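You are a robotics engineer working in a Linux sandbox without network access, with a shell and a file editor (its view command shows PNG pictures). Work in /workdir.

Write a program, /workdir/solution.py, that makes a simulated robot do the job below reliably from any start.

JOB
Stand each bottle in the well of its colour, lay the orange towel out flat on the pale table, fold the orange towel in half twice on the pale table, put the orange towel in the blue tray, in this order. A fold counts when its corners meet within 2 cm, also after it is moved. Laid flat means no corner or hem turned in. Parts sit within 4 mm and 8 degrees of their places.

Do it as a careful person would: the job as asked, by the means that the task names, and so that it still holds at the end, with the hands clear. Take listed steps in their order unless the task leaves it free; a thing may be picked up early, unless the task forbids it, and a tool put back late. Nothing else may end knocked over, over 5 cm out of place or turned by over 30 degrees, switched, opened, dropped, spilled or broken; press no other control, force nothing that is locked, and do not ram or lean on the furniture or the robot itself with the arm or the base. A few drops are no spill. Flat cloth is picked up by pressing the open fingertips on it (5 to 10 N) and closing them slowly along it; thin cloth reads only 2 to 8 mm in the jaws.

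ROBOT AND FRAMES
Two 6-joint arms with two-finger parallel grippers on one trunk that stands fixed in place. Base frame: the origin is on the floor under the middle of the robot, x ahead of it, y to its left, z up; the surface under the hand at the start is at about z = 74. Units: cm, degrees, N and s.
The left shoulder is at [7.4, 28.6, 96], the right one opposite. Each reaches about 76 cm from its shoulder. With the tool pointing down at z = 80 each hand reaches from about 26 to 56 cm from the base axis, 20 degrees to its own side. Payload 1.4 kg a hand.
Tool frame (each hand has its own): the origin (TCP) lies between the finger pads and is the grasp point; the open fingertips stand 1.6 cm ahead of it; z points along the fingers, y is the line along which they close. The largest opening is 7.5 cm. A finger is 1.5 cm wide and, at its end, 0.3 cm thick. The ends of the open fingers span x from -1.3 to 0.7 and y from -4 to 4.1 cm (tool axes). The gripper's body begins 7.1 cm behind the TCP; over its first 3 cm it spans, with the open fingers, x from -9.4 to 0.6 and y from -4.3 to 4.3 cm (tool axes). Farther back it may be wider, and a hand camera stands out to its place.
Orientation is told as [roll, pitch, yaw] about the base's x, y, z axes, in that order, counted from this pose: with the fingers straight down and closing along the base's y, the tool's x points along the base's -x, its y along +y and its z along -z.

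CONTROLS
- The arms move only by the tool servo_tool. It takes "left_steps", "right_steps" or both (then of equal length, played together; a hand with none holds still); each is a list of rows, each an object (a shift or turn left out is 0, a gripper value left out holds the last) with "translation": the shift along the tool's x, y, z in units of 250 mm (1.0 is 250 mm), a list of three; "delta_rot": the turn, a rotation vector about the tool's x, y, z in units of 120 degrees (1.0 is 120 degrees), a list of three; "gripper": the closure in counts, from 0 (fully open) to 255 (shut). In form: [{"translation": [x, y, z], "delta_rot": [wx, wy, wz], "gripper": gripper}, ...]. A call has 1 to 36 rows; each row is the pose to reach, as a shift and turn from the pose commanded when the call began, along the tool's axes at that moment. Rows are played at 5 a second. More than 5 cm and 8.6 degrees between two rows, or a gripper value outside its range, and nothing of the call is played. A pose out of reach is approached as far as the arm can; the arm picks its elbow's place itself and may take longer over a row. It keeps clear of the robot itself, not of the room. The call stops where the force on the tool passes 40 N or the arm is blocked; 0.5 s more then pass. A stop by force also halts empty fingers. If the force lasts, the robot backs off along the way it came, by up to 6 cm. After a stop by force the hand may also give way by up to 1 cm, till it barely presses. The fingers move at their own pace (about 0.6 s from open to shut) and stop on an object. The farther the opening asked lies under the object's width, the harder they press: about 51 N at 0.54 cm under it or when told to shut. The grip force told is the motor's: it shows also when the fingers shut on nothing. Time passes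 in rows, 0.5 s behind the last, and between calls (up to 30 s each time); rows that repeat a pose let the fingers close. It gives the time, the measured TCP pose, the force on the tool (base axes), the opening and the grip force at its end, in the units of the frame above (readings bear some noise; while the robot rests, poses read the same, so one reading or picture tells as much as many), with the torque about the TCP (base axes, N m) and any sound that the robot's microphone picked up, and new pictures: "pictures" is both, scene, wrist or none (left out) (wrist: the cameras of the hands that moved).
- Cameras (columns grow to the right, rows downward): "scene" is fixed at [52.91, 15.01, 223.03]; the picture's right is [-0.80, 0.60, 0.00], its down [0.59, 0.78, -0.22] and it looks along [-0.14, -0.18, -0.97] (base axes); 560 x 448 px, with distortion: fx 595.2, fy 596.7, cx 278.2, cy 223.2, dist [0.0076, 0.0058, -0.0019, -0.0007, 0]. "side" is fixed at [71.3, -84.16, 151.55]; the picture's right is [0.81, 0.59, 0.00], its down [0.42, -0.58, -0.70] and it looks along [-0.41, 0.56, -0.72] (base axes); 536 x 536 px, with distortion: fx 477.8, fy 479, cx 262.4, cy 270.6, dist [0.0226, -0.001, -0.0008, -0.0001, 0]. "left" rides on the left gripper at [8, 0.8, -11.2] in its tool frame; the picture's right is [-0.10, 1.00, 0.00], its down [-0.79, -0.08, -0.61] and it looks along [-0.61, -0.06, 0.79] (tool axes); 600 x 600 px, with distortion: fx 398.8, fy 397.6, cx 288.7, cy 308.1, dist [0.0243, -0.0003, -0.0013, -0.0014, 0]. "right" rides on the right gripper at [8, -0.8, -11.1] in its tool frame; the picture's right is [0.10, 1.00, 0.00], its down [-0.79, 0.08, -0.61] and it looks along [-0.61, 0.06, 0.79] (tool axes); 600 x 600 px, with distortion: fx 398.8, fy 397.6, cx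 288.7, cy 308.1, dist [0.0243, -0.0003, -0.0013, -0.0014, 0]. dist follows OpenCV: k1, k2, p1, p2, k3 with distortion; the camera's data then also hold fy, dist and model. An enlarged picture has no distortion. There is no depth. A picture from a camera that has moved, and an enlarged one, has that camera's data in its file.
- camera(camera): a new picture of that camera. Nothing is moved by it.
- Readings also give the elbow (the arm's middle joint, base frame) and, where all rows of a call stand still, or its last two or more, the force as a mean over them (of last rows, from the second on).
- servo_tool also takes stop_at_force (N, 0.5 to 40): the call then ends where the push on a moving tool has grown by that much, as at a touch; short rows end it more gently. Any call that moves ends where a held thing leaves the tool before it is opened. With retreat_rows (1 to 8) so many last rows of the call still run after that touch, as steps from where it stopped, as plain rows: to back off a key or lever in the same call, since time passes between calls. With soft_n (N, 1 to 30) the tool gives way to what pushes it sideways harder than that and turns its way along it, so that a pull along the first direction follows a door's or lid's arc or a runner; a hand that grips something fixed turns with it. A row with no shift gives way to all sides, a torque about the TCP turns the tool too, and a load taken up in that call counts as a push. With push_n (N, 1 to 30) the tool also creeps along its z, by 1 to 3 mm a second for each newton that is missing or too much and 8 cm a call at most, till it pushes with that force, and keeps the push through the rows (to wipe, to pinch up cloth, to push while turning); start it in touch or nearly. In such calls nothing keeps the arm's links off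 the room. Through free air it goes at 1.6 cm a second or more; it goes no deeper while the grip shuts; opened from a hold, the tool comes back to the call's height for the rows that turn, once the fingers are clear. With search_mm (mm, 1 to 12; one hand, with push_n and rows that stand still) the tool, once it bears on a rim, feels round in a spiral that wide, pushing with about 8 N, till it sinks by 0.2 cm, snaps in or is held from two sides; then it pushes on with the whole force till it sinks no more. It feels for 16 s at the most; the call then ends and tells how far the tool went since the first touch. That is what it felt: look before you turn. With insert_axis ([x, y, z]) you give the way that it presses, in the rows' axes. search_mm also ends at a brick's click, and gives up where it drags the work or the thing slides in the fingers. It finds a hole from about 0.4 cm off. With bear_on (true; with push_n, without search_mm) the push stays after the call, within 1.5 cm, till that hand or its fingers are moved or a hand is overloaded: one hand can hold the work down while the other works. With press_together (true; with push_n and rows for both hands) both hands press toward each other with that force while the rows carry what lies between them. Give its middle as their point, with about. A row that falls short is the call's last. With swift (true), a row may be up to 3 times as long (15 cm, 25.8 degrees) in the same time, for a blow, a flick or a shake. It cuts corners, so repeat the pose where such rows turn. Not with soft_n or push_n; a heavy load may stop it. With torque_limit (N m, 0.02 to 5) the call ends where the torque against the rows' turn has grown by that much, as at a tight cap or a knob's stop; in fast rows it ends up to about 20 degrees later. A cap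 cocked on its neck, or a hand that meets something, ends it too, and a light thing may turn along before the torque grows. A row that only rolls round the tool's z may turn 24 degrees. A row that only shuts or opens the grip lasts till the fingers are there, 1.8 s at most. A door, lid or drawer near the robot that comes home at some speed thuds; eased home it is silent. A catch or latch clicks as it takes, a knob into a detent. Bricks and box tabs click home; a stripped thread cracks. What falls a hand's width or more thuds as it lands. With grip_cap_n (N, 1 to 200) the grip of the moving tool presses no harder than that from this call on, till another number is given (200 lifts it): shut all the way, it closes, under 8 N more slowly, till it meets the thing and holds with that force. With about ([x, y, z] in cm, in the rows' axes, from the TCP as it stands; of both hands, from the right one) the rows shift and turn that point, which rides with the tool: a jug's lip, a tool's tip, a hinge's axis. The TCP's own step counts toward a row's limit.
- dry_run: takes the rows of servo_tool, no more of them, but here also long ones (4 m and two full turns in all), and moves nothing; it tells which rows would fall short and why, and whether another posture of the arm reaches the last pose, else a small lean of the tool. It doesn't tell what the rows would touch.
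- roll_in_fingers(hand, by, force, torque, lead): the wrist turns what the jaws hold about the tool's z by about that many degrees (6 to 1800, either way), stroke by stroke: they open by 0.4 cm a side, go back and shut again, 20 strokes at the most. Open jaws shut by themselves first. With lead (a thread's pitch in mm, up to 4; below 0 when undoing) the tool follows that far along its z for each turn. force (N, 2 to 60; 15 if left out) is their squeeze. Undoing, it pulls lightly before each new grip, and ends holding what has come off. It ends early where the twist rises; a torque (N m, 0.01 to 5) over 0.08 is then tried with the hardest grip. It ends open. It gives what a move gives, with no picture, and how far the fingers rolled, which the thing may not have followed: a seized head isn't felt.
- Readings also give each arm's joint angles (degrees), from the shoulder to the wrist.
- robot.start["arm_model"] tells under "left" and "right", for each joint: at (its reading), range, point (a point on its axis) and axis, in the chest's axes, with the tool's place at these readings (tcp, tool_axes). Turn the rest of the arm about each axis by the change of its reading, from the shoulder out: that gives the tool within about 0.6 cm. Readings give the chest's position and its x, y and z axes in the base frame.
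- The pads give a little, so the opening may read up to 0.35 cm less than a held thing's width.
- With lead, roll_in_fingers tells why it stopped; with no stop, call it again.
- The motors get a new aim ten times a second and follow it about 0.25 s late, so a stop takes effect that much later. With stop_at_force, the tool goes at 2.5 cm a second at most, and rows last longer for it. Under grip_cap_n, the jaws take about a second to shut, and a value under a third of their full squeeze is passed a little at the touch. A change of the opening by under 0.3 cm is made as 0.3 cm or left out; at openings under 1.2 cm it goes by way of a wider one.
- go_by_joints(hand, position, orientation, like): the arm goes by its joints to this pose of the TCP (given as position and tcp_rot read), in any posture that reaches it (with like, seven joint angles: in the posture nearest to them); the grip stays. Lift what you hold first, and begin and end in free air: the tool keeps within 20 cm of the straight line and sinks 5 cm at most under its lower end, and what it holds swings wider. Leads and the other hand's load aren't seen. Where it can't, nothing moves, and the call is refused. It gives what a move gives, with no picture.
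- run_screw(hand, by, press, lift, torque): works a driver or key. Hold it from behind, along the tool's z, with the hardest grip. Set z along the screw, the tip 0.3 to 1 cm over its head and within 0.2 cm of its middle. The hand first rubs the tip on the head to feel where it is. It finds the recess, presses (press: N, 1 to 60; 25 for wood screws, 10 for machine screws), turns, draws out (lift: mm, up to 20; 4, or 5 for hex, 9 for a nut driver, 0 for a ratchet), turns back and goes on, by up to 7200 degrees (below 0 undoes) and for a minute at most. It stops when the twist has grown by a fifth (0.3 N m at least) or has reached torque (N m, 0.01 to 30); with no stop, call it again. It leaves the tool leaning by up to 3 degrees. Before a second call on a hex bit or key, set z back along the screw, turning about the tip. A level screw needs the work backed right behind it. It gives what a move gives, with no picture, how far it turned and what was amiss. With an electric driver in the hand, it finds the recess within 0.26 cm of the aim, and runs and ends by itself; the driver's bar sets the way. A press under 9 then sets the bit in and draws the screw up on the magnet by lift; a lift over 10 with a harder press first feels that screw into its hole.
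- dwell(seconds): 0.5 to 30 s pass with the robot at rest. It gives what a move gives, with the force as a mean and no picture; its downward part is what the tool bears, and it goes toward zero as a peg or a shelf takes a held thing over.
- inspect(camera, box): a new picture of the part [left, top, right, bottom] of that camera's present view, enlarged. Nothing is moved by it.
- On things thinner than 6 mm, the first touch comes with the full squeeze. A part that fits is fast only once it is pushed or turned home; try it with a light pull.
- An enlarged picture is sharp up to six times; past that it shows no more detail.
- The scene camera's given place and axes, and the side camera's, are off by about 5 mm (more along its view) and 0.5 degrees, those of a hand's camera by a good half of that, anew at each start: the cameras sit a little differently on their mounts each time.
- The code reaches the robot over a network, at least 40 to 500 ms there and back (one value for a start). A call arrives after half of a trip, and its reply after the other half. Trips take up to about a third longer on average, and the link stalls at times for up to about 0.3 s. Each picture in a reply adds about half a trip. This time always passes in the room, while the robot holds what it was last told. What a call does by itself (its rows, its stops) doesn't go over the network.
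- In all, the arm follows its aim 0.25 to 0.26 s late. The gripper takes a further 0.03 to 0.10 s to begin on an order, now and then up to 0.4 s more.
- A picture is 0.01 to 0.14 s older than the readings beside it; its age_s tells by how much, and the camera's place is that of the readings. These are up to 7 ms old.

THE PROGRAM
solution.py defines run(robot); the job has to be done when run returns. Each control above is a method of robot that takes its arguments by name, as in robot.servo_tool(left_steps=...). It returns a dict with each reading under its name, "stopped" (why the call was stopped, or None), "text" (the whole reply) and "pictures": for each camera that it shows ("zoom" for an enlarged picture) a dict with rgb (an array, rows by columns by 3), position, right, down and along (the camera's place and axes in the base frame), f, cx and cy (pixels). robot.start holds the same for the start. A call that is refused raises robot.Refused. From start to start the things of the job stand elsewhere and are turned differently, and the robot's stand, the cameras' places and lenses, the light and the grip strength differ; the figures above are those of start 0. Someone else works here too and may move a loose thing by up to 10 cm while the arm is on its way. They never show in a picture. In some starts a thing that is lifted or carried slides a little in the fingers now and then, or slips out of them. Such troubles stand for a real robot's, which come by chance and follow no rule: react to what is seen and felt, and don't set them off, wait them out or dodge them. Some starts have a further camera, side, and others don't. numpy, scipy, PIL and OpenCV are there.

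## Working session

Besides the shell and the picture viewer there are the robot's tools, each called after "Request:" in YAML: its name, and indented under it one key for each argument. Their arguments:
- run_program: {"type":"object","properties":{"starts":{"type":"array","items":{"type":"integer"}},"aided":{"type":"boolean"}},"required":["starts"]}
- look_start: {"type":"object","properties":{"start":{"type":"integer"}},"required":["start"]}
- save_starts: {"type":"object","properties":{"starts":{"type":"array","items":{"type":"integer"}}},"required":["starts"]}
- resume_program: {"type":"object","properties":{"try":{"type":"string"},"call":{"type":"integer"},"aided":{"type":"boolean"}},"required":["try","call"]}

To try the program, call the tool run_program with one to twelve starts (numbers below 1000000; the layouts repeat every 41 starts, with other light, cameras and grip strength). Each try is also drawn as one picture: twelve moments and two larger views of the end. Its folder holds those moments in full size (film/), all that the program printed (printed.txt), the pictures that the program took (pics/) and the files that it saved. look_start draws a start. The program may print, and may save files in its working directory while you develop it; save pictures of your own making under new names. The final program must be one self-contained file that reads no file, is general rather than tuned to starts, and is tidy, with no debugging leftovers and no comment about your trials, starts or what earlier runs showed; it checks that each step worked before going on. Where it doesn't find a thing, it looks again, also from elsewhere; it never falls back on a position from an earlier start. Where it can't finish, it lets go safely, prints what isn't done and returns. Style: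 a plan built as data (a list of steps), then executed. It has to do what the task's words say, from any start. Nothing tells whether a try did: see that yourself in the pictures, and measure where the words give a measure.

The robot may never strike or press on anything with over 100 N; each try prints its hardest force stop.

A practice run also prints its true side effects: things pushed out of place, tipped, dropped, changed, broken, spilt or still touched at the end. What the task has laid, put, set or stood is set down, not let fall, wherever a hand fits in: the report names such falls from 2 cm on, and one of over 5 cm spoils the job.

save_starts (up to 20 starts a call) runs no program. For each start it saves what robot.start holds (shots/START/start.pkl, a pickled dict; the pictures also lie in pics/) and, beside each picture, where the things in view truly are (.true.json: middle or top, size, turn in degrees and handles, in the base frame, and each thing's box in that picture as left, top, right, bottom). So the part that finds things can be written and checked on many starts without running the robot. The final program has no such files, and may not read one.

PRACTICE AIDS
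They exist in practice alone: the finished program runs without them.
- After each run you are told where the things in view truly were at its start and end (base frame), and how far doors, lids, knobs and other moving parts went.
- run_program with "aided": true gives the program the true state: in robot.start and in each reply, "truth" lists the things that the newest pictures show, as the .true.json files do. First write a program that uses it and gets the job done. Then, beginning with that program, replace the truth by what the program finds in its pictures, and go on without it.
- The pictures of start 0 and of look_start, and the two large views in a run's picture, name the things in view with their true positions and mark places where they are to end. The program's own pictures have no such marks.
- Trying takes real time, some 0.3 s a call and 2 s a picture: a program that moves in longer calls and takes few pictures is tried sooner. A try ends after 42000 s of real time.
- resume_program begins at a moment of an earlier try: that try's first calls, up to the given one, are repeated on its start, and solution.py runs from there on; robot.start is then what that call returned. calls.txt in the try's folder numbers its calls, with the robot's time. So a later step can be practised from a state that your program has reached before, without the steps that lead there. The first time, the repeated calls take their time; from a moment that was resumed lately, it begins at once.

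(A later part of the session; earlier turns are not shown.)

```bash
cd /workdir && cat > dev/lint.py <<'E'
import ast,collections,builtins
src=open('/workdir/solution.py').read();t=ast.parse(src)
loads=collections.Counter(n.id for n in ast.walk(t) if isinstance(n,ast.Name) and isinstance(n.ctx,ast.Load))
attrs=collections.Counter(n.attr for n in ast.walk(t) if isinstance(n,ast.Attribute) and isinstance(n.ctx,ast.Load))
defined=set(dir(builtins))
for n in ast.walk(t):
    if isinstance(n,(ast.FunctionDef,ast.ClassDef)):
        defined.add(n.name)
        if not loads[n.name] and not attrs[n.name] and not n.name.startswith('__') and n.name!='run': print('unused def',n.name)
    if isinstance(n,ast.Name) and isinstance(n.ctx,ast.Store): defined.add(n.id)
    if isinstance(n,ast.arg): defined.add(n.arg)
    if isinstance(n,ast.ExceptHandler) and n.name: defined.add(n.name)
    if isinstance(n,ast.alias):
        defined.add(n.asname or n.name)
        if not loads[n.asname or n.name]: print('unused import',n.name)
    if isinstance(n,ast.Attribute) and isinstance(n.ctx,ast.Store) and not attrs[n.attr]: print('unused attr',n.attr)
for n in t.body:
    if isinstance(n,ast.Assign):
        for m in ast.walk(n):
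            if isinstance(m,ast.Name) and isinstance(m.ctx,ast.Store) and not loads[m.id]: print('unused const',m.id)
print('undefined',set(loads)-defined)
for f in ast.walk(t):
    if isinstance(f,ast.FunctionDef):
        L={n.id for n in ast.walk(f) if isinstance(n,ast.Name) and isinstance(n.ctx,ast.Load)}
        S={n.id for n in ast.walk(f) if isinstance(n,ast.Name) and isinstance(n.ctx,ast.Store)}|{a.arg for a in f.args.args}
        u=S-L-{'_','self'}
        if u: print(f.name,'unused',u)
E
python3 dev/lint.py; grep -n '^\s*$' solution.py | awk -F: 'p+1==$1{c++} p+1!=$1{c=0} c>=2{print "3 blanks at",$1} {p=$1}'; echo 'CAP=2300' > src/all.py; rm -rf src_bak090; cp -r src src_bak090; python3 dev/build.py all
```

```text
undefined set()
2884 lines
```

Request:
run_program:
  starts: [59,82,90,95,96,97,98,99,101,102,103,104]
  aided: true

```text
start 59: the program ran to its end; ended at 2348 s after 1107 calls; force stops 11, the hardest at 56 N; side effects: drip towel is still touched; picture: runs/090_start59/film.png
truly, at the start (base frame, cm): white bottle holder middle [35.8, 23.0, 76.3], turned 87.0 degrees; green treatment bottle middle [19.3, 13.7, 75.4], turned 92.0 degrees; blue treatment bottle middle [22.1, 35.2, 75.4], turned 6.0 degrees; yellow treatment bottle middle [27.0, 4.9, 78.9], turned -140.0 degrees; purple treatment bottle middle [26.7, 24.6, 78.9], turned 30.0 degrees; red treatment bottle middle [28.4, 10.5, 78.9], turned 60.0 degrees; orange towel middle [40.0, -17.4, 76.2], its own corners [[49.5, -16.5, 74.3], [41.9, -6.8, 74.3], [33.6, -4.4, 74.3], [30.3, -27.2, 74.4]], 31% lying open; pale table top [50.0, -34.2, 74.0], turned 90.0 degrees; towel tray top [40.9, -53.8, 74.4], turned -99.0 degrees; small project board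 middle [32.7, 17.7, 74.4], turned -88.0 degrees; blue tray middle [40.9, -53.8, 75.7], turned -99.0 degrees
truly, at the end (base frame, cm): white bottle holder middle [35.6, 22.9, 76.3], turned 88.0 degrees; green treatment bottle middle [35.4, 13.4, 79.4], turned 103.0 degrees; blue treatment bottle middle [35.2, 18.2, 79.4], turned 178.0 degrees; yellow treatment bottle middle [35.5, 22.9, 79.4], turned -111.0 degrees; purple treatment bottle middle [35.9, 27.5, 79.4], turned 57.0 degrees; red treatment bottle middle [35.8, 32.6, 79.4], turned 117.0 degrees; orange towel middle [45.0, -12.0, 75.5], its own corners [[29.1, -29.1, 78.4], [38.5, -6.9, 74.3], [57.9, -8.0, 78.2], [54.3, -2.6, 74.3]], 32% lying open; pale table top [50.0, -34.2, 74.0], turned 90.0 degrees; towel tray top [40.9, -53.8, 74.4], turned -99.0 degrees; small project board middle [32.7, 17.6, 74.4], turned -88.0 degrees
stand each bottle in its well: stopped in row 3 (left hand): the held thing left the tool; the commanded pose is now the measured one
stand each bottle in its well: the purple bottle does not go into its well
stand each bottle in its well: stopped in row 4 (left hand): the held thing left the tool; the commanded pose is now the measured one
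lay the towel out flat: no tip of the towel is in reach
lay the towel out flat: the hanging towel's end is out of reach
lay the towel out flat: out of reach
lay the towel out flat: stopped in row 3 (left hand): the force on the tool passed its limit at 40 N (the readings are from after the stop); the commanded pose is now the measured one
lay the towel out flat: a pinch missed the cloth, or a layer of it
lay the towel out flat: no tip of the towel is in reach
lay the towel out flat: no tip of the towel is in reach
lay the towel out flat: no tip of the towel is in reach
lay the towel out flat: no tip of the towel is in reach
lay the towel out flat: no tip of the towel is in reach
lay the towel out flat: out of reach
lay the towel out flat: out of reach
lay the towel out flat: out of reach
lay the towel out flat: out of reach
lay the towel out flat: out of reach
lay the towel out flat: out of reach
lay the towel out flat: out of reach
lay the towel out flat: out of reach
lay the towel out flat: out of reach
lay the towel out flat: no tip of the towel is in reach
capped

start 82: the program ran to its end; ended at 1120 s after 497 calls; force stops 1, the hardest at 43 N; side effects: none; picture: runs/090_start82/film.png
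truly, at the start (base frame, cm): white bottle holder middle [39.1, 22.4, 76.3], turned -88.0 degrees; green treatment bottle middle [20.4, 13.5, 75.4], turned 95.0 degrees; blue treatment bottle middle [32.5, 32.6, 78.9], turned 27.0 degrees; yellow treatment bottle middle [28.9, 11.7, 78.9], turned -88.0 degrees; purple treatment bottle middle [28.6, 22.1, 78.9], turned -88.0 degrees; red treatment bottle middle [20.2, 16.4, 75.4], turned -82.0 degrees; orange towel middle [33.4, -22.4, 76.4], its own corners [[42.5, -24.1, 74.3], [39.5, -13.2, 74.3], [32.8, -9.0, 74.3], [20.2, -30.2, 74.5]], 28% lying open; pale table top [50.0, -29.2, 74.0], turned 90.0 degrees; towel tray top [32.7, -45.9, 74.4], turned -67.0 degrees; small project board middle [34.1, 22.2, 74.4], turned -88.0 degrees; blue tray middle [32.7, -45.9, 75.7], turned -67.0 degrees
truly, at the end (base frame, cm): white bottle holder middle [39.1, 22.4, 76.3], turned -88.0 degrees; green treatment bottle middle [38.8, 31.8, 79.4], turned -163.0 degrees; blue treatment bottle middle [38.8, 27.1, 79.4], turned 72.0 degrees; yellow treatment bottle middle [39.2, 22.3, 79.4], turned -58.0 degrees; purple treatment bottle middle [39.4, 17.5, 79.4], turned -88.0 degrees; red treatment bottle middle [39.3, 13.0, 79.4], turned -74.0 degrees; orange towel middle [31.8, -42.8, 75.5], its own corners [[16.6, -44.1, 74.7], [42.7, -31.6, 74.7], [42.6, -32.1, 75.4], [16.4, -43.9, 76.2]], 29% lying open; pale table top [50.0, -29.2, 74.0], turned 90.0 degrees; towel tray top [32.3, -45.8, 74.4], turned -70.0 degrees; blue tray middle [32.3, -45.8, 75.7], turned -70.0 degrees; small project board middle [34.1, 22.2, 74.4], turned -88.0 degrees
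stand each bottle in its well: stopped in row 3 (left hand): the held thing left the tool; the commanded pose is now the measured one
stand each bottle in its well: stopped in row 4 (left hand): the held thing left the tool; the commanded pose is now the measured one
lay the towel out flat: the right hand missed the hanging towel's end
lay the towel out flat: the hanging towel's end is out of reach
Not done: leave the towel in the tray with its corners within 2 cm

start 90: the program ran to its end; ended at 1171 s after 512 calls; force stops 0; side effects: none; picture: runs/090_start90/film.png
truly, at the start (base frame, cm): white bottle holder middle [43.4, 14.4, 76.3], turned -99.0 degrees; green treatment bottle middle [36.2, 22.9, 78.9], turned 105.0 degrees; blue treatment bottle middle [37.6, 31.4, 78.9], turned -88.0 degrees; yellow treatment bottle middle [29.0, 16.8, 78.9], turned -7.0 degrees; purple treatment bottle middle [23.5, 23.7, 75.4], turned 92.0 degrees; red treatment bottle middle [35.4, 15.6, 78.9], turned -86.0 degrees; orange towel middle [44.4, -10.0, 76.3], its own corners [[53.4, -10.1, 74.3], [48.8, 0.3, 74.3], [39.0, 0.8, 79.1], [34.8, -20.7, 74.4]], 28% lying open; pale table top [55.0, -29.2, 74.0], turned 90.0 degrees; towel tray top [39.1, -41.8, 74.4], turned -73.0 degrees; small project board middle [37.0, 21.6, 74.4], turned -96.0 degrees; blue tray middle [39.1, -41.8, 75.7], turned -73.0 degrees
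truly, at the end (base frame, cm): white bottle holder middle [43.4, 14.4, 76.3], turned -99.0 degrees; green treatment bottle middle [45.1, 23.9, 79.4], turned 109.0 degrees; blue treatment bottle middle [44.3, 19.1, 79.4], turned -99.0 degrees; yellow treatment bottle middle [43.4, 14.5, 79.4], turned -3.0 degrees; purple treatment bottle middle [42.7, 9.5, 79.4], turned -70.0 degrees; red treatment bottle middle [41.9, 5.0, 79.4], turned -172.0 degrees; orange towel middle [37.5, -39.4, 75.6], its own corners [[22.5, -37.7, 74.7], [50.3, -29.8, 74.7], [50.2, -30.6, 75.3], [22.2, -38.0, 76.3]], 28% lying open; pale table top [55.0, -29.2, 74.0], turned 90.0 degrees; towel tray top [38.1, -41.8, 74.4], turned -76.0 degrees; blue tray middle [38.1, -41.8, 75.7], turned -76.0 degrees; small project board middle [37.0, 21.6, 74.4], turned -96.0 degrees
lay the towel out flat: the left hand holds no cloth
The job is done.

start 95: the program ran to its end; ended at 833 s after 534 calls; force stops 0; side effects: none; picture: runs/090_start95/film.png
truly, at the start (base frame, cm): white bottle holder middle [43.4, 20.4, 76.3], turned -91.0 degrees; green treatment bottle middle [34.6, 20.2, 78.9], turned -92.0 degrees; blue treatment bottle middle [24.7, 17.2, 75.4], turned 82.0 degrees; yellow treatment bottle middle [37.7, 25.5, 78.9], turned -84.0 degrees; purple treatment bottle middle [23.6, 27.2, 75.4], turned 89.0 degrees; red treatment bottle middle [29.8, 32.6, 78.9], turned 13.0 degrees; orange towel middle [43.4, -13.8, 76.3], its own corners [[53.1, -15.5, 74.3], [47.8, -4.5, 74.3], [40.6, -0.3, 75.6], [30.6, -23.1, 74.5]], 30% lying open; pale table top [55.0, -29.2, 74.0], turned 90.0 degrees; towel tray top [39.0, -45.3, 74.4], turned -96.0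 degrees; small project board middle [38.4, 20.5, 74.4], turned -91.0 degrees; blue tray middle [39.0, -45.3, 75.7], turned -96.0 degrees
truly, at the end (base frame, cm): white bottle holder middle [43.5, 20.5, 76.3], turned -91.0 degrees; green treatment bottle middle [43.7, 30.0, 79.4], turned -59.0 degrees; blue treatment bottle middle [43.8, 25.1, 79.4], turned 90.0 degrees; yellow treatment bottle middle [43.4, 20.5, 79.4], turned -86.0 degrees; purple treatment bottle middle [43.5, 15.9, 79.4], turned 15.0 degrees; red treatment bottle middle [43.4, 10.9, 79.4], turned -49.0 degrees; orange towel middle [39.6, -41.7, 75.6], its own corners [[54.3, -37.6, 75.2], [26.2, -36.2, 75.5], [25.5, -36.5, 74.7], [54.5, -37.5, 74.7]], 27% lying open; pale table top [55.0, -29.2, 74.0], turned 90.0 degrees; towel tray top [38.8, -45.1, 74.4], turned -97.0 degrees; blue tray middle [38.8, -45.1, 75.7], turned -97.0 degrees; small project board middle [38.5, 20.5, 74.4], turned -91.0 degrees
stand each bottle in its well: the blue bottle does not go into its well
lay the towel out flat: the towel's corners are out of reach
The job is done.

start 96: the program ran to its end; ended at 1722 s after 672 calls; force stops 0; side effects: none; picture: runs/090_start96/film.png
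truly, at the start (base frame, cm): white bottle holder middle [42.6, 20.4, 76.3], turned -87.0 degrees; green treatment bottle middle [32.3, 14.6, 78.9], turned -87.0 degrees; blue treatment bottle middle [31.6, 30.2, 78.9], turned -87.0 degrees; yellow treatment bottle middle [29.8, 9.0, 78.9], turned 96.0 degrees; purple treatment bottle middle [29.1, 19.8, 78.9], turned 142.0 degrees; red treatment bottle middle [31.8, 25.0, 78.9], turned -87.0 degrees; orange towel middle [45.4, -13.8, 76.1], its own corners [[54.4, -14.0, 74.3], [48.2, -3.2, 74.3], [39.8, -0.7, 77.1], [34.8, -24.2, 74.4]], 29% lying open; pale table top [55.0, -29.2, 74.0], turned 90.0 degrees; towel tray top [36.6, -40.0, 74.4], turned -95.0 degrees; small project board middle [37.6, 20.1, 74.4], turned -87.0 degrees; blue tray middle [36.6, -40.0, 75.7], turned -95.0 degrees
truly, at the end (base frame, cm): white bottle holder middle [42.6, 20.4, 76.3], turned -87.0 degrees; green treatment bottle middle [42.3, 29.8, 79.4], turned -56.0 degrees; blue treatment bottle middle [42.4, 25.1, 79.4], turned -86.0 degrees; yellow treatment bottle middle [42.7, 20.5, 79.4], turned -129.0 degrees; purple treatment bottle middle [43.0, 15.5, 79.4], turned 143.0 degrees; red treatment bottle middle [43.3, 11.0, 79.4], turned -101.0 degrees; orange towel middle [36.1, -37.3, 75.5], its own corners [[51.3, -32.8, 75.3], [22.5, -30.3, 76.7], [24.5, -30.6, 74.7], [51.4, -32.6, 74.7]], 29% lying open; pale table top [55.0, -29.2, 74.0], turned 90.0 degrees; towel tray top [36.2, -39.4, 74.4], turned -96.0 degrees; blue tray middle [36.2, -39.4, 75.7], turned -96.0 degrees; small project board middle [37.6, 20.1, 74.4], turned -87.0 degrees
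lay the towel out flat: the towel's corners are out of reach
lay the towel out flat: no tip of the towel is in reach
lay the towel out flat: the right hand holds no cloth
The job is done.

start 97: the program ran to its end; ended at 801 s after 442 calls; force stops 0; side effects: none; picture: runs/090_start97/film.png
truly, at the start (base frame, cm): white bottle holder middle [42.6, 35.0, 76.3], turned 80.0 degrees; green treatment bottle middle [35.0, 17.7, 78.9], turned -83.0 degrees; blue treatment bottle middle [31.8, 39.8, 75.4], turned -173.0 degrees; yellow treatment bottle middle [45.4, 19.6, 78.9], turned 87.0 degrees; purple treatment bottle middle [34.4, 22.9, 78.9], turned -83.0 degrees; red treatment bottle middle [25.7, 13.6, 75.5], turned -94.0 degrees; orange towel middle [39.9, -19.7, 76.3], its own corners [[49.3, -20.0, 74.3], [44.0, -9.4, 74.3], [34.4, -6.0, 74.3], [31.1, -30.8, 74.4]], 29% lying open; pale table top [55.0, -29.2, 74.0], turned 90.0 degrees; towel tray top [34.3, -48.1, 74.4], turned -88.0 degrees; small project board middle [39.8, 23.5, 74.4], turned -83.0 degrees; blue tray middle [34.3, -48.1, 75.7], turned -88.0 degrees
truly, at the end (base frame, cm): white bottle holder middle [42.6, 35.0, 76.3], turned 80.0 degrees; green treatment bottle middle [41.1, 25.5, 79.4], turned -62.0 degrees; blue treatment bottle middle [41.6, 30.2, 79.4], turned -85.0 degrees; yellow treatment bottle middle [42.7, 35.0, 79.4], turned 92.0 degrees; purple treatment bottle middle [43.3, 39.8, 79.4], turned 162.0 degrees; red treatment bottle middle [44.3, 44.5, 79.4], turned -103.0 degrees; orange towel middle [33.9, -44.7, 75.6], its own corners [[19.2, -39.5, 74.7], [48.4, -39.1, 74.7], [48.1, -39.2, 75.3], [19.5, -39.3, 75.6]], 27%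 lying open; pale table top [55.0, -29.2, 74.0], turned 90.0 degrees; towel tray top [33.7, -47.6, 74.4], turned -90.0 degrees; blue tray middle [33.7, -47.6, 75.7], turned -90.0 degrees; small project board middle [39.9, 23.5, 74.4], turned -83.0 degrees
stand each bottle in its well: no grip takes the red bottle to its well
stand each bottle in its well: the blue bottle does not go into its well
stand each bottle in its well: the blue bottle cannot be made out
stand each bottle in its well: the blue bottle is not where it was
The job is done.

start 98: the program ran to its end; ended at 810 s after 420 calls; force stops 1, the hardest at 59 N; side effects: none; picture: runs/090_start98/film.png
truly, at the start (base frame, cm): white bottle holder middle [44.5, 27.6, 76.3], turned -96.0 degrees; green treatment bottle middle [25.0, 21.9, 75.4], turned 84.0 degrees; blue treatment bottle middle [36.9, 38.2, 78.9], turned 95.0 degrees; yellow treatment bottle middle [36.0, 11.4, 75.4], turned -6.0 degrees; purple treatment bottle middle [25.0, 33.1, 75.4], turned -97.0 degrees; red treatment bottle middle [35.9, 27.7, 78.9], turned -109.0 degrees; orange towel middle [43.4, -6.2, 76.3], its own corners [[52.7, -7.5, 74.3], [47.9, 3.2, 74.3], [41.2, 6.9, 74.3], [31.7, -15.5, 74.4]], 29% lying open; pale table top [55.0, -24.3, 74.0], turned 90.0 degrees; towel tray top [44.2, -51.7, 74.4], turned -94.0 degrees; small project board middle [39.5, 28.1, 74.4], turned -96.0 degrees
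truly, at the end (base frame, cm): white bottle holder middle [43.7, 27.6, 76.3], turned -93.0 degrees; green treatment bottle middle [44.3, 37.3, 79.4], turned -93.0 degrees; blue treatment bottle middle [43.9, 32.2, 79.4], turned 115.0 degrees; yellow treatment bottle middle [43.6, 27.7, 79.4], turned 78.0 degrees; purple treatment bottle middle [43.6, 22.8, 79.4], turned 117.0 degrees; red treatment bottle middle [43.1, 18.0, 79.4], turned -128.0 degrees; orange towel middle [44.3, -48.5, 75.6], its own corners [[58.4, -44.7, 74.7], [29.8, -42.0, 74.7], [30.4, -41.9, 75.3], [59.7, -44.2, 75.2]], 28% lying open; pale table top [55.0, -24.3, 74.0], turned 90.0 degrees; towel tray top [44.2, -51.3, 74.4], turned -96.0 degrees
stand each bottle in its well: the blue bottle does not go into its well
stand each bottle in its well: stopped in row 4 (left hand): the held thing left the tool; the commanded pose is now the measured one
stand each bottle in its well: stopped in row 3 (left hand): the force on the tool passed its limit at 59 N (the readings are from after the stop); the commanded pose is now the measured one
The job is done.

start 99: the program ran to its end; ended at 2171 s after 1024 calls; force stops 0; side effects: none; picture: runs/090_start99/film.png
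truly, at the start (base frame, cm): white bottle holder middle [37.5, 29.3, 76.3], turned -98.0 degrees; green treatment bottle middle [24.3, 22.0, 78.9], turned 172.0 degrees; blue treatment bottle middle [32.2, 48.5, 75.4], turned 169.0 degrees; yellow treatment bottle middle [31.6, 28.9, 78.9], turned 94.0 degrees; purple treatment bottle middle [19.5, 37.9, 75.4], turned 79.0 degrees; red treatment bottle middle [19.8, 45.7, 75.4], turned -103.0 degrees; orange towel middle [38.1, -8.9, 76.2], its own corners [[47.1, -9.6, 74.3], [41.1, 1.4, 74.3], [32.4, 3.1, 77.9], [28.3, -19.0, 74.3]], 29% lying open; pale table top [50.0, -19.2, 74.0], turned 90.0 degrees; towel tray top [36.4, -46.1, 74.4], turned -106.0 degrees; small project board middle [32.6, 30.0, 74.4], turned -98.0 degrees
truly, at the end (base frame, cm): white bottle holder middle [37.5, 29.3, 76.3], turned -98.0 degrees; green treatment bottle middle [38.9, 38.7, 79.4], turned -149.0 degrees; blue treatment bottle middle [38.2, 33.9, 79.4], turned -143.0 degrees; yellow treatment bottle middle [37.7, 29.3, 79.4], turned 89.0 degrees; purple treatment bottle middle [16.8, 12.0, 75.5], turned -140.0 degrees; red treatment bottle middle [36.2, 19.8, 79.4], turned 86.0 degrees; orange towel middle [36.0, -42.5, 75.7], its own corners [[50.7, -42.4, 75.4], [23.3, -33.3, 75.4], [23.9, -33.6, 74.7], [51.2, -42.6, 74.7]], 26% lying open; pale table top [50.0, -19.2, 74.0], turned 90.0 degrees; towel tray top [35.4, -45.3, 74.4], turned -109.0 degrees; blue tray middle [35.4, -45.3, 75.7], turned -109.0 degrees; small project board middle [32.6, 30.0, 74.4], turned -98.0 degrees
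stand each bottle in its well: the purple bottle is not in sight
stand each bottle in its well: the purple bottle lies where no hand can take it
stand each bottle in its well: the purple bottle lies where no hand can take it
stand each bottle in its well: the purple bottle lies where no hand can take it
stand each bottle in its well: the purple bottle lies where no hand can take it
stand each bottle in its well: the purple bottle lies where no hand can take it
stand each bottle in its well: the purple bottle lies where no hand can take it
stand each bottle in its well: the purple bottle lies where no hand can take it
stand each bottle in its well: the purple bottle lies where no hand can take it
stand each bottle in its well: the purple bottle lies where no hand can take it
stand each bottle in its well: the purple bottle lies where no hand can take it
stand each bottle in its well: the purple bottle lies where no hand can take it
stand each bottle in its well: the purple bottle lies where no hand can take it
stand each bottle in its well: the purple bottle lies where no hand can take it
stand each bottle in its well: the purple bottle lies where no hand can take it
stand each bottle in its well: the purple bottle lies where no hand can take it
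stand each bottle in its well: the purple bottle lies where no hand can take it
stand each bottle in its well: the purple bottle lies where no hand can take it
stand each bottle in its well: the purple bottle lies where no hand can take it
stand each bottle in its well: the purple bottle lies where no hand can take it
stand each bottle in its well: the purple bottle lies where no hand can take it
stand each bottle in its well: the purple bottle lies where no hand can take it
stand each bottle in its well: the purple bottle lies where no hand can take it
stand each bottle in its well: the purple bottle lies where no hand can take it
stand each bottle in its well: the purple bottle lies where no hand can take it
Not done: stand each bottle in its well

start 101: the program ran to its end; ended at 439 s after 248 calls; force stops 1, the hardest at 44 N; side effects: none; picture: runs/090_start101/film.png
truly, at the start (base frame, cm): white bottle holder middle [39.9, 35.4, 76.3], turned 110.0 degrees; green treatment bottle middle [32.4, 27.6, 78.9], turned -84.0 degrees; blue treatment bottle middle [28.0, 43.0, 78.9], turned -161.0 degrees; yellow treatment bottle middle [33.0, 22.4, 78.9], turned -84.0 degrees; purple treatment bottle middle [31.9, 32.7, 78.9], turned -84.0 degrees; red treatment bottle middle [31.3, 37.9, 78.9], turned -84.0 degrees; orange towel middle [39.2, -9.4, 76.1], its own corners [[48.6, -11.6, 74.3], [43.7, -1.0, 74.3], [37.3, 3.9, 76.0], [25.1, -16.6, 74.5]], 31% lying open; pale table top [55.0, -19.2, 74.0], turned 90.0 degrees; towel tray top [43.2, -41.8, 74.4], turned -107.0 degrees; small project board middle [37.3, 33.3, 74.4], turned -84.0 degrees
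truly, at the end (base frame, cm): white bottle holder middle [39.9, 35.4, 76.3], turned 110.0 degrees; green treatment bottle middle [43.4, 26.4, 79.4], turned -94.0 degrees; blue treatment bottle middle [41.6, 30.9, 79.4], turned 173.0 degrees; yellow treatment bottle middle [39.9, 35.4, 79.4], turned -63.0 degrees; purple treatment bottle middle [38.3, 40.0, 79.4], turned -79.0 degrees; red treatment bottle middle [36.8, 44.5, 79.4], turned -77.0 degrees; orange towel middle [43.3, -38.3, 75.6], its own corners [[57.3, -37.9, 75.2], [30.0, -29.3, 75.8], [32.1, -29.9, 74.7], [58.5, -39.0, 75.3]], 27% lying open; pale table top [55.0, -19.2, 74.0], turned 90.0 degrees; towel tray top [42.7, -41.4, 74.4], turned -109.0 degrees; blue tray middle [42.7, -41.4, 75.7], turned -109.0 degrees; folded teal t-shirt middle [37.9, -81.9, 76.9], turned -89.0 degrees; folded teal t-shirt middle [39.6, -81.4, 74.9], turned -91.0 degrees; small project board middle [37.3, 33.3, 74.4], turned -84.0 degrees; cream laundry basket middle [79.0, -78.5, 78.5], turned 90.0 degrees
The job is done.

start 102: the program ran to its end; ended at 696 s after 326 calls; force stops 3, the hardest at 40 N; side effects: none; picture: runs/090_start102/film.png
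truly, at the start (base frame, cm): white bottle holder middle [40.9, 15.9, 76.3], turned -105.0 degrees; green treatment bottle middle [31.8, 24.8, 78.9], turned -127.0 degrees; blue treatment bottle middle [31.4, 37.1, 78.9], turned 108.0 degrees; yellow treatment bottle middle [29.3, 10.1, 75.4], turned 173.0 degrees; purple treatment bottle middle [21.1, 29.8, 75.4], turned 79.0 degrees; red treatment bottle middle [31.8, 30.8, 78.9], turned -135.0 degrees; orange towel middle [39.6, -14.1, 76.1], its own corners [[49.0, -13.9, 74.3], [41.8, -4.0, 74.3], [35.1, -0.5, 74.5], [26.5, -21.8, 74.5]], 29% lying open; pale table top [50.0, -24.2, 74.0], turned 90.0 degrees; towel tray top [39.8, -42.5, 74.4], turned -90.0 degrees; small project board middle [34.4, 27.4, 74.4], turned -97.0 degrees; blue tray middle [39.8, -42.5, 75.7], turned -90.0 degrees
truly, at the end (base frame, cm): white bottle holder middle [40.9, 15.9, 76.3], turned -105.0 degrees; green treatment bottle middle [43.4, 25.0, 79.4], turned -108.0 degrees; blue treatment bottle middle [42.1, 20.7, 79.4], turned 65.0 degrees; yellow treatment bottle middle [40.8, 16.0, 79.4], turned 165.0 degrees; purple treatment bottle middle [39.5, 11.2, 79.4], turned 135.0 degrees; red treatment bottle middle [38.6, 6.6, 79.4], turned -178.0 degrees; orange towel middle [38.5, -40.2, 75.5], its own corners [[53.0, -35.2, 75.0], [23.8, -34.3, 75.8], [25.0, -35.3, 74.7], [53.5, -36.1, 74.7]], 28% lying open; pale table top [50.0, -24.2, 74.0], turned 90.0 degrees; towel tray top [38.6, -42.9, 74.4], turned -92.0 degrees; small project board middle [34.4, 27.4, 74.4], turned -97.0 degrees; blue tray middle [38.6, -42.9, 75.7], turned -92.0 degrees
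lay the towel out flat: stopped in row 3 (right hand): the force on the tool passed its limit at 40 N (the readings are from after the stop); the commanded pose is now the measured one
The job is done.

start 103: the program ran to its end; ended at 742 s after 418 calls; force stops 0; side effects: none; picture: runs/090_start103/film.png
truly, at the start (base frame, cm): white bottle holder middle [41.9, 33.9, 76.3], turned -77.0 degrees; green treatment bottle middle [22.6, 25.5, 75.4], turned -90.0 degrees; blue treatment bottle middle [40.1, 8.4, 75.4], turned -177.0 degrees; yellow treatment bottle middle [28.5, 7.5, 75.5], turned 178.0 degrees; purple treatment bottle middle [34.3, 29.0, 78.9], turned 178.0 degrees; red treatment bottle middle [23.2, 28.5, 75.4], turned -87.0 degrees; orange towel middle [36.3, -16.3, 76.1], its own corners [[46.0, -18.7, 74.3], [41.2, -8.0, 74.3], [35.1, -2.6, 74.3], [22.8, -23.5, 74.4]], 32% lying open; pale table top [55.0, -29.2, 74.0], turned 90.0 degrees; towel tray top [35.7, -43.8, 74.4], turned -78.0 degrees; small project board middle [38.0, 25.3, 74.4], turned -88.0 degrees; blue tray middle [35.7, -43.8, 75.7], turned -78.0 degrees
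truly, at the end (base frame, cm): white bottle holder middle [41.9, 33.9, 76.3], turned -77.0 degrees; green treatment bottle middle [39.9, 43.1, 79.4], turned 130.0 degrees; blue treatment bottle middle [41.0, 38.6, 79.4], turned -108.0 degrees; yellow treatment bottle middle [41.9, 33.8, 79.4], turned 94.0 degrees; purple treatment bottle middle [42.9, 29.3, 79.4], turned 175.0 degrees; red treatment bottle middle [44.2, 24.6, 79.4], turned -179.0 degrees; orange towel middle [34.2, -40.2, 75.7], its own corners [[46.9, -32.8, 75.2], [18.7, -39.3, 75.2], [19.3, -39.1, 74.7], [47.1, -33.4, 74.7]], 27% lying open; pale table top [55.0, -29.2, 74.0], turned 90.0 degrees; towel tray top [35.5, -43.3, 74.4], turned -79.0 degrees; blue tray middle [35.5, -43.3, 75.7], turned -79.0 degrees; small project board middle [38.0, 25.4, 74.4], turned -88.0 degrees
stand each bottle in its well: stopped in row 4 (left hand): the held thing left the tool; the commanded pose is now the measured one
stand each bottle in its well: stopped in row 4 (left hand): the held thing left the tool; the commanded pose is now the measured one
stand each bottle in its well: the red bottle cannot be made out
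stand each bottle in its well: stopped in row 4 (left hand): the held thing left the tool; the commanded pose is now the measured one
lay the towel out flat: the towel's corners are out of reach
The job is done.

start 104: the program ran to its end; ended at 1652 s after 781 calls; force stops 0; side effects: none; picture: runs/090_start104/film.png
truly, at the start (base frame, cm): white bottle holder middle [39.7, 33.8, 76.3], turned 101.0 degrees; green treatment bottle middle [32.6, 8.0, 78.9], turned -40.0 degrees; blue treatment bottle middle [30.3, 32.9, 78.9], turned 127.0 degrees; yellow treatment bottle middle [30.7, 22.9, 78.9], turned 11.0 degrees; purple treatment bottle middle [42.0, 14.0, 78.9], turned -60.0 degrees; red treatment bottle middle [23.6, 14.7, 75.4], turned 90.0 degrees; orange towel middle [42.7, -13.0, 76.3], its own corners [[52.0, -13.4, 74.3], [46.7, -2.8, 74.3], [36.7, -0.6, 77.9], [33.2, -24.0, 74.3]], 27% lying open; pale table top [55.0, -29.2, 74.0], turned 90.0 degrees; towel tray top [44.6, -51.5, 74.4], turned -110.0 degrees; small project board middle [37.1, 20.6, 74.4], turned -90.0 degrees; blue tray middle [44.6, -51.5, 75.7], turned -110.0 degrees
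truly, at the end (base frame, cm): white bottle holder middle [39.9, 35.3, 76.3], turned 93.0 degrees; green treatment bottle middle [40.2, 26.0, 80.0], turned -22.0 degrees; blue treatment bottle middle [40.0, 30.9, 79.7], turned 116.0 degrees; yellow treatment bottle middle [39.8, 35.7, 79.4], turned 29.0 degrees; purple treatment bottle middle [39.6, 40.3, 79.0], turned -28.0 degrees; red treatment bottle middle [39.3, 45.3, 78.7], turned 18.0 degrees; orange towel middle [45.5, -47.9, 75.7], its own corners [[60.0, -49.1, 74.7], [33.2, -38.3, 74.7], [34.0, -37.8, 75.1], [61.4, -49.1, 74.9]], 27% lying open; pale table top [55.0, -29.2, 74.0], turned 90.0 degrees; towel tray top [44.2, -50.8, 74.4], turned -112.0 degrees; small project board middle [35.3, 22.5, 74.4], turned -98.0 degrees; blue tray middle [44.2, -50.8, 75.7], turned -112.0 degrees
lay the towel out flat: a pinch missed the cloth, or a layer of it
lay the towel out flat: a pinch missed the cloth, or a layer of it
lay the towel out flat: a pinch missed the cloth, or a layer of it
lay the towel out flat: a pinch missed the cloth, or a layer of it
lay the towel out flat: a pinch missed the cloth, or a layer of it
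lay the towel out flat: a pinch missed the cloth, or a layer of it
lay the towel out flat: a pinch missed the cloth, or a layer of it
lay the towel out flat: a pinch missed the cloth, or a layer of it
lay the towel out flat: stopped in row 8 (left hand): the held thing left the tool; the commanded pose is now the measured one
lay the towel out flat: the right hand holds no cloth
lay the towel out flat: a pinch missed the cloth, or a layer of it
lay the towel out flat: a pinch missed the cloth, or a layer of it
lay the towel out flat: a pinch missed the cloth, or a layer of it
lay the towel out flat: stopped in row 7 (left hand): the held thing left the tool; the commanded pose is now the measured one
The job is done.
```

```bash
cd /workdir
python3 dev/t1.py 090 | cut -c1-900; python3 dev/u1.py 090 | cut -c1-200
```

```text
090_start59 b !stopped in row 3 (left hand): th b b !the purple bottle does not go in b !stopped in row 4 (left hand): th b b b b b FLAT@381[247] L44 S16 L40 L47 !no tip of the towel is in reach FLAT@590[332] !the hanging towel's end is out o FLAT@643[355] L24 L45 !out of reach FLAT@784[416] !stopped in row 3 (left hand): th FLAT@811[432] L43 L49 S23 shake FLAT@995[506] L41 !a pinch missed the cloth, or a l FLAT@1090[546] L29 L52 S25 shake FLAT@1258[610] L50 !no tip of the towel is in reach FLAT@1355[651] L50 S25 shake FLAT@1452[689] L51 !no tip of the towel is in reach FLAT@1528[719] L49 S25 shake FLAT@1627[757] L51 !no tip of the towel is in reach FLAT@1692[786] L39 L48 S21 shake FLAT@1859[851] draw_ FLAT@1903[869] L50 !no tip of the towel is in reach FLAT@1977[899] L46 !no tip of the towel is in reach FLAT@2049[928] !out of reach FLAT@2076[943] !out of reach FLAT@2098[958] !out of rea

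090_start82 b !stopped in row 3 (left hand): th b b b b b !stopped in row 4 (left hand): th b FLAT@325[188] !the right hand missed the hangin FLAT@455[243] L33 L50 S21 shake FLAT@638[308] L46 S14 !the hanging towel's end is out o FLAT@780[361] L50 S25 shake FLAT@887[399] draw_ F1@939[417] gap0.62 F2@982[436] gap1.66 FETCH@1024[454] PUT@1052[466] BACK@1092[485] END 1118 

090_start90 b b b b b ROOM@212[137] FLAT@239[150] L45 S26 shake FLAT@354[191] L50 S25 shake FLAT@462[230] draw_ FLAT@510[248] shake FLAT@554[266] draw_ F1@600[284] gap0.85 F2@640[302] gap1.88 FLAT@681[320] L31 !the left hand holds no cloth FLAT@758[347] L29 L49 S24 shake FLAT@944[414] draw_ F1@992[432] gap0.76 F2@1034[450] gap0.81 FETCH@1075[468] PUT@1103[480] BACK@1143[500] END 1170 

090_start95 b b b b b b b b b b b b b b b b !the blue bottle does not go into b FLAT@522[383] L50 S26 shake FLAT@625[423] !the towel's corners are out of r FLAT@630[428] slide FLAT@649[437] draw_ F1@692[455] gap0.86 F2@728[473] gap1.09 FETCH@760[491] PUT@781[503] BACK@813[522] END 833 

090_start96 b b b b b ROOM@195[114] FLAT@221[127] L44 S25 shake FLAT@346[169] !the towel's corners are out of r FLAT@353[174] slide FLAT@379[183] draw_ F1@431[201] gap0.71 F2@478[219] gap2.22 FLAT@522[237] L29 L47 !no tip of the towel is in reach FLAT@692[296] L45 S30 shake FLAT@817[338] L51 S27 shake FLAT@941[379] draw_ F1@995[397] gap1.51 F2@1041[415] gap2.2 FLAT@1086[433] L30 L27 L49 !the right hand holds no cloth FLAT@1350[530] L52 S26 shake FLAT@1480[575] draw_ F1@1533[593] gap0.77 F2@1580[611] gap1.83 FETCH@1624[629] PUT@1653[641] BACK@1695[660] END 1720 

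090_start97 b b b b b !no grip takes the red bottle to b !the blue bottle does not go into b !the blue bottle cannot be made o b !the blue bottle is not where it b FLAT@354[239] L51 S32 L52 S27 shake FLAT@537[309] draw_ FLAT@581[327] shake FLAT@621[345] draw_ F1@664[363] gap0.56 F2@698[381] gap0.85 FETCH@728[399] PUT@750[411] BACK@781[430] END 800 

090_start98 b b !the blue bottle does not go into b b !stopped in row 4 (left hand): th b !stopped in row 3 (left hand): th b b b b FLAT@381[241] L45 S25 shake FLAT@498[283] L50 S26 shake FLAT@605[323] draw_ F1@652[341] gap0.51 F2@690[359] gap1.13 FETCH@724[377] PUT@749[389] BACK@785[408] END 809 

090_start99 b b b b b !the purple bottle is not in sigh b !the purple bottle lies where no b b !the purple bottle lies where no b !the purple bottle lies where no b !the purple bottle lies where no b !the purple bottle lies where no b !the purple bottle lies where no b !the purple bottle lies where no b !the purple bottle lies where no b !the purple bottle lies where no b !the purple bottle lies where no b !the purple bottle lies where no b !the purple bottle lies where no b !the purple bottle lies where no b !the purple bottle lies where no b !the purple bottle lies where no b !the purple bottle lies where no b !the purple bottle lies where no b !the purple bottle lies where no b !the purple bottle lies where no b !the purple bottle lies where no b !the purple bottle lies where no b !the purple bottle lies where no b !the purple bottle lies where no b !the purple bottle lies where no FL

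090_start101 b b b b b FLAT@139[110] L50 S26 shake FLAT@247[150] draw_ F1@293[168] gap1.58 F2@330[187] gap1.59 FETCH@363[205] PUT@385[217] BACK@419[236] END 438 

090_start102 b b b b b ROOM@262[154] FLAT@288[167] L49 S25 shake FLAT@408[207] !stopped in row 3 (right hand): t FLAT@435[220] slide FLAT@458[229] draw_ F1@509[247] gap1.35 F2@553[265] gap1.35 FETCH@597[283] PUT@625[295] BACK@668[314] END 694 

090_start103 b !stopped in row 4 (left hand): th b b b !stopped in row 4 (left hand): th b !the red bottle cannot be made ou b !stopped in row 4 (left hand): th b b b FLAT@391[258] L44 S25 shake FLAT@524[307] !the towel's corners are out of r FLAT@529[312] slide FLAT@552[321] draw_ F1@596[339] gap0.99 F2@632[357] gap1.23 FETCH@664[375] PUT@687[387] BACK@720[406] END 742 

090_start104 b b b b b FLAT@183[138] L48 !a pinch missed the cloth, or a l FLAT@277[176] slide FLAT@293[185] !a pinch missed the cloth, or a l FLAT@323[201] !a pinch missed the cloth, or a l FLAT@353[217] !a pinch missed the cloth, or a l RESURVEY FLAT@378[232] !a pinch missed the cloth, or a l FLAT@406[245] !a pinch missed the cloth, or a l FLAT@430[258] !a pinch missed the cloth, or a l FLAT@456[271] !a pinch missed the cloth, or a l FLAT@481[284] !stopped in row 8 (left hand): th FLAT@504[296] L50 !the right hand holds no cloth FLAT@608[335] L37 L52 S27 shake FLAT@784[403] !a pinch missed the cloth, or a l FLAT@815[419] slide FLAT@834[428] !a pinch missed the cloth, or a l RESURVEY FLAT@864[446] !a pinch missed the cloth, or a l FLAT@896[462] !stopped in row 7 (left hand): th FLAT@919[474] L51 S26 shake FLAT@1030[514] draw_ F1@1076[532] gap0.41 F2@1114[550] gap2.97 FLAT@1149[568] L34 

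090/101 [] 217 [47.4 -3.4] lean 0.03 0.09 drag -0.73 -0.15 jaw [0.99, 1.08] 
        L[-0.5  0.9][-0.5  0.9] 1.0 R[ 0.0 -1.4][ 0.0  0.0] 1.4  -> L[ 0.1  2.4][ 1.1  1.4] 2.4 R[ 0.7 -1.5][ 0.7 -0.2] 1.6 
090/102 [] 295 [ 48.6 -15.4] lean 0.21 0.1 drag 0.69 0.11 jaw [1.25, 1.48] 
        L[-0.1  0.2][-0.1  0.2] 0.2 R[-0.6  1.1][-0.6  1.1] 1.3  -> L[ 1.0  1.2][ 1.0  1.2] 1.6 R[-1.0  0.4][ 0.0  0.0] 1.1 
090/103 [] 387 [49.9 -1.8] lean 0.11 -0.01 drag -0.06 -0.93 jaw [1.31, 0.86] 
        L[-0.1  0.2][ 1.0 -0.3] 1.2 R[ 0.2 -0.9][ 0.9 -0.6] 1.1  -> L[-0.1  0.6][ 1.0  0.1] 1.3 R[ 0.5 -0.1][ 1.1  0.3] 1.1 
090/104 [] 750 [51.0 -5.2] lean 0.18 0.02 drag 0.59 -0.41 jaw [1.51, 1.19] 
        L[ 0.6 -0.6][ 0.8 -0.8] 1.1 R[-0.4  0.5][-0.4  0.5] 0.6  -> L[ 0.8 -0.5][ 0.8 -0.5] 0.9 R[ 0.6  1.3][ 0.6  1.3] 1.4 
090/82 [] 466 [47.3 -9.7] lean 0.11 -0. drag 0.02 -0.35 jaw [0.94, 1.48] 
        L[ 0.1 -0.6][ 0.0  0.0] 0.6 R[-0.5  0.1][ 0.0  0.0] 0.5  -> L[ 0.4  0.1][ 0.4  0.1] 0.4 R[-0.4 -0.4][ 0.0  0.0] 0.6 
090/90 [] 480 [ 49.5 -14.8] lean 0.31 0.09 drag 1.35 0.15 jaw [0.81, 1.58] 
        L[-0.4 -0.3][ 0.0  0.0] 0.5 R[-0.5 -0.0][ 0.0  0.0] 0.5  -> L[-0.2  0.3][-0.2  0.3] 0.4 R[-0.8 -0.4][ 0.0  0.0] 0.9 
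090/95 [] 503 [ 48.2 -12.0] lean 0.11 -0.02 drag 0.04 -0.88 jaw [1.08, 1.33] 
        L[ 0.1 -0.4][ 0.0  0.0] 0.4 R[ 0.0 -0.6][ 0.0  0.0] 0.6  -> L[ 0.6 -0.8][ 0.3 -0.0] 1.0 R[-0.1 -0.1][ 0.0  0.0] 0.1 
090/96 [] 641 [ 48.7 -10.6] lean 0.19 0.01 drag 0.42 -0.12 jaw [1.44, 1.56] 
        L[-0.3 -0.3][ 0.0  0.0] 0.4 R[-0.2 -0.5][ 0.0  0.0] 0.5  -> L[ 0.3  1.9][ 0.3  1.9] 1.9 R[-0.2 -0.1][ 0.0  0.0] 0.2 
090/97 [] 411 [ 48.5 -11.7] lean 0.2 0. drag 0.87 -0.32 jaw [1.34, 1.4] 
        L[ 0.3 -0.8][ 0.0  0.0] 0.9 R[-0.1  0.0][ 0.0  0.0] 0.1  -> L[ 0.1 -0.4][ 0.0  0.0] 0.4 R[-0.0 -0.4][ 0.0  0.0] 0.4 
090/98 [] 389 [49.6 -7.7] lean 0.09 -0. drag 0.76 -0.27 jaw [1.26, 1.55] 
        L[ 0.1 -0.2][ 0.0  0.0] 0.2 R[-0.4  0.2][ 0.0  0.0] 0.4  -> L[ 0.2 -0.6][ 0.0  0.0] 0.6 R[ 0.9  1.2][ 0.9  1.2] 1.5 
090/99 [] 993 [48.6 -8.2] lean 0.11 0.08 drag 0.08 -0.3 jaw [1.44, 0.91] 
        L[ 0.0  0.1][ 0.9 -0.6] 1.1 R[-0.1 -1.0][ 0.0  0.0] 1.0  -> L[ 0.0  0.7][ 0.8 -0.1] 1.1 R[ 0.1 -0.4][-0.4  0.7] 1.2 
```

```bash
cd /workdir && python3 dev/f1.py 090 | cut -c1-200
```

```text
090 fold 1 start jawL jawR | Lx Ly Rx Ry gap | true Lx Ly Rx Ry
[[101.00   0.59   0.50  -0.71   0.84  -0.20  -1.56   1.58  -0.77   0.83   0.16  -1.39]
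 [102.00   0.44   0.40  -0.18   0.15   0.27  -1.33   1.35  -0.50   0.03  -0.66   1.07]
 [103.00   0.42   0.38  -0.02  -0.21   0.18  -0.98   0.99  -0.60  -0.20   0.10  -1.10]
 [104.00   0.41   0.43  -0.26  -0.27   0.26  -0.32   0.41  -0.39  -0.31   0.20  -0.11]
 [104.00   0.68   0.62   0.34  -1.21  -0.27   0.22   1.25   0.32  -0.69  -0.39   0.31]
 [ 82.00   0.62   0.59  -0.30  -0.44  -0.53  -0.33   0.62  -0.40  -0.70  -0.60  -0.00]
 [ 90.00   0.29   0.43  -0.16  -0.15   0.30  -0.79   0.85  -0.50   0.03   0.46  -0.87]
 [ 90.00   0.41   0.41  -0.60  -0.46  -0.09  -0.52   0.76  -0.83  -0.45  -0.37  -0.52]
 [ 95.00   0.27   0.59   0.05  -0.75   0.02  -0.86   0.86  -0.02  -0.60   0.13  -0.80]
 [ 96.00   0.34   0.42  -0.36  -0.61  -0.09  -0.41   0.71  -0.50  -0.50  -0.10  -0.60]
 [ 96.00   0.42   0.68  -0.03  -0.89   1.48  -0.29   1.51   0.28  -0.71   1.20   0.14]
 [ 96.00   0.42   0.38  -0.51  -0.04  -0.13  -0.76   0.77  -0.72  -0.47  -0.08  -0.60]
 [ 97.00   0.39   0.45  -0.14  -0.54   0.13  -0.42   0.56  -0.20  -0.90   0.10  -0.20]
 [ 98.00   0.41   0.59   0.16  -0.49   0.04   0.01   0.51   0.31  -0.39  -0.40   0.21]
 [ 99.00   0.46   0.43   1.52  -2.31   0.31  -0.67   2.76  -0.94   2.92   0.02  -0.80]
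 [ 99.00   0.41   0.41  -0.14   0.28   0.02  -1.24   1.24  -0.43  -0.26   0.01  -1.20]]
mean [ 0.44  0.48 -0.08 -0.44  0.11 -0.64  1.05 -0.37 -0.15 -0.01 -0.41] 
sd   [ 0.11  0.10  0.49  0.67  0.42  0.47  0.56  0.39  0.89  0.43  0.63]
090 fold 2 start jawL jawR | Lx Ly Rx Ry gap | true Lx Ly Rx Ry
[[101.00   0.68   0.65   0.25  -0.43   0.03  -0.35   1.59  -0.45   0.92   0.07  -1.40]
 [102.00   0.72   0.46  -0.99   0.37   0.05  -1.27   1.35  -0.10   0.20  -0.61   1.09]
 [103.00   0.86   0.48   0.93  -0.80   0.99  -0.11   1.23  -0.10   0.20   0.20  -0.90]
 [104.00   0.68   0.84   2.67  -0.69   0.40   0.53   2.97  -0.19  -0.12   0.09  -0.11]
 [104.00   0.49   0.46   0.90  -0.59  -0.07  -0.32   1.25   0.64  -0.55  -0.36   0.53]
 [ 82.00   0.70   0.62  -0.73  -0.76  -1.66  -0.06   1.66   0.11  -0.60  -0.50   0.11]
 [ 90.00   0.71   0.78  -0.91  -0.88  -1.33   0.15   1.88  -0.40   0.02   0.33  -0.79]
 [ 90.00   0.49   0.78  -0.42  -0.39  -0.65  -0.48   0.81  -0.41  -0.29  -0.50  -0.01]
 [ 95.00   0.49   0.66  -0.04  -1.09   0.88  -0.40   1.09   0.09  -0.40   0.02  -0.60]
 [ 96.00   0.87   0.80  -0.67  -0.18   0.33  -2.20   2.22  -0.28  -0.42  -0.12  -0.39]
 [ 96.00   0.99   0.49  -1.11  -0.31   2.19  -0.17   2.20   0.39  -0.71   0.59   0.51]
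 [ 96.00   0.72   0.72  -0.50  -0.30  -0.90  -1.59   1.83  -0.30  -0.30  -0.21  -0.50]
 [ 97.00   0.78   0.45   0.15  -0.84   0.03  -0.02   0.85   0.32  -0.79  -0.10   0.00]
 [ 98.00   0.48   0.70   0.29  -1.09  -0.60   0.10   1.13   0.10  -0.20  -0.40   0.21]
 [ 99.00   0.79   0.65   0.98  -0.89   0.18  -0.01   1.62   0.01   0.10  -0.04  -1.00]]
mean [ 0.70  0.64  0.05 -0.59 -0.01 -0.41  1.58 -0.04 -0.20 -0.10 -0.22] 
sd   [ 0.15  0.13  0.98  0.38  0.93  0.70  0.56  0.31  0.43  0.33  0.65]
```

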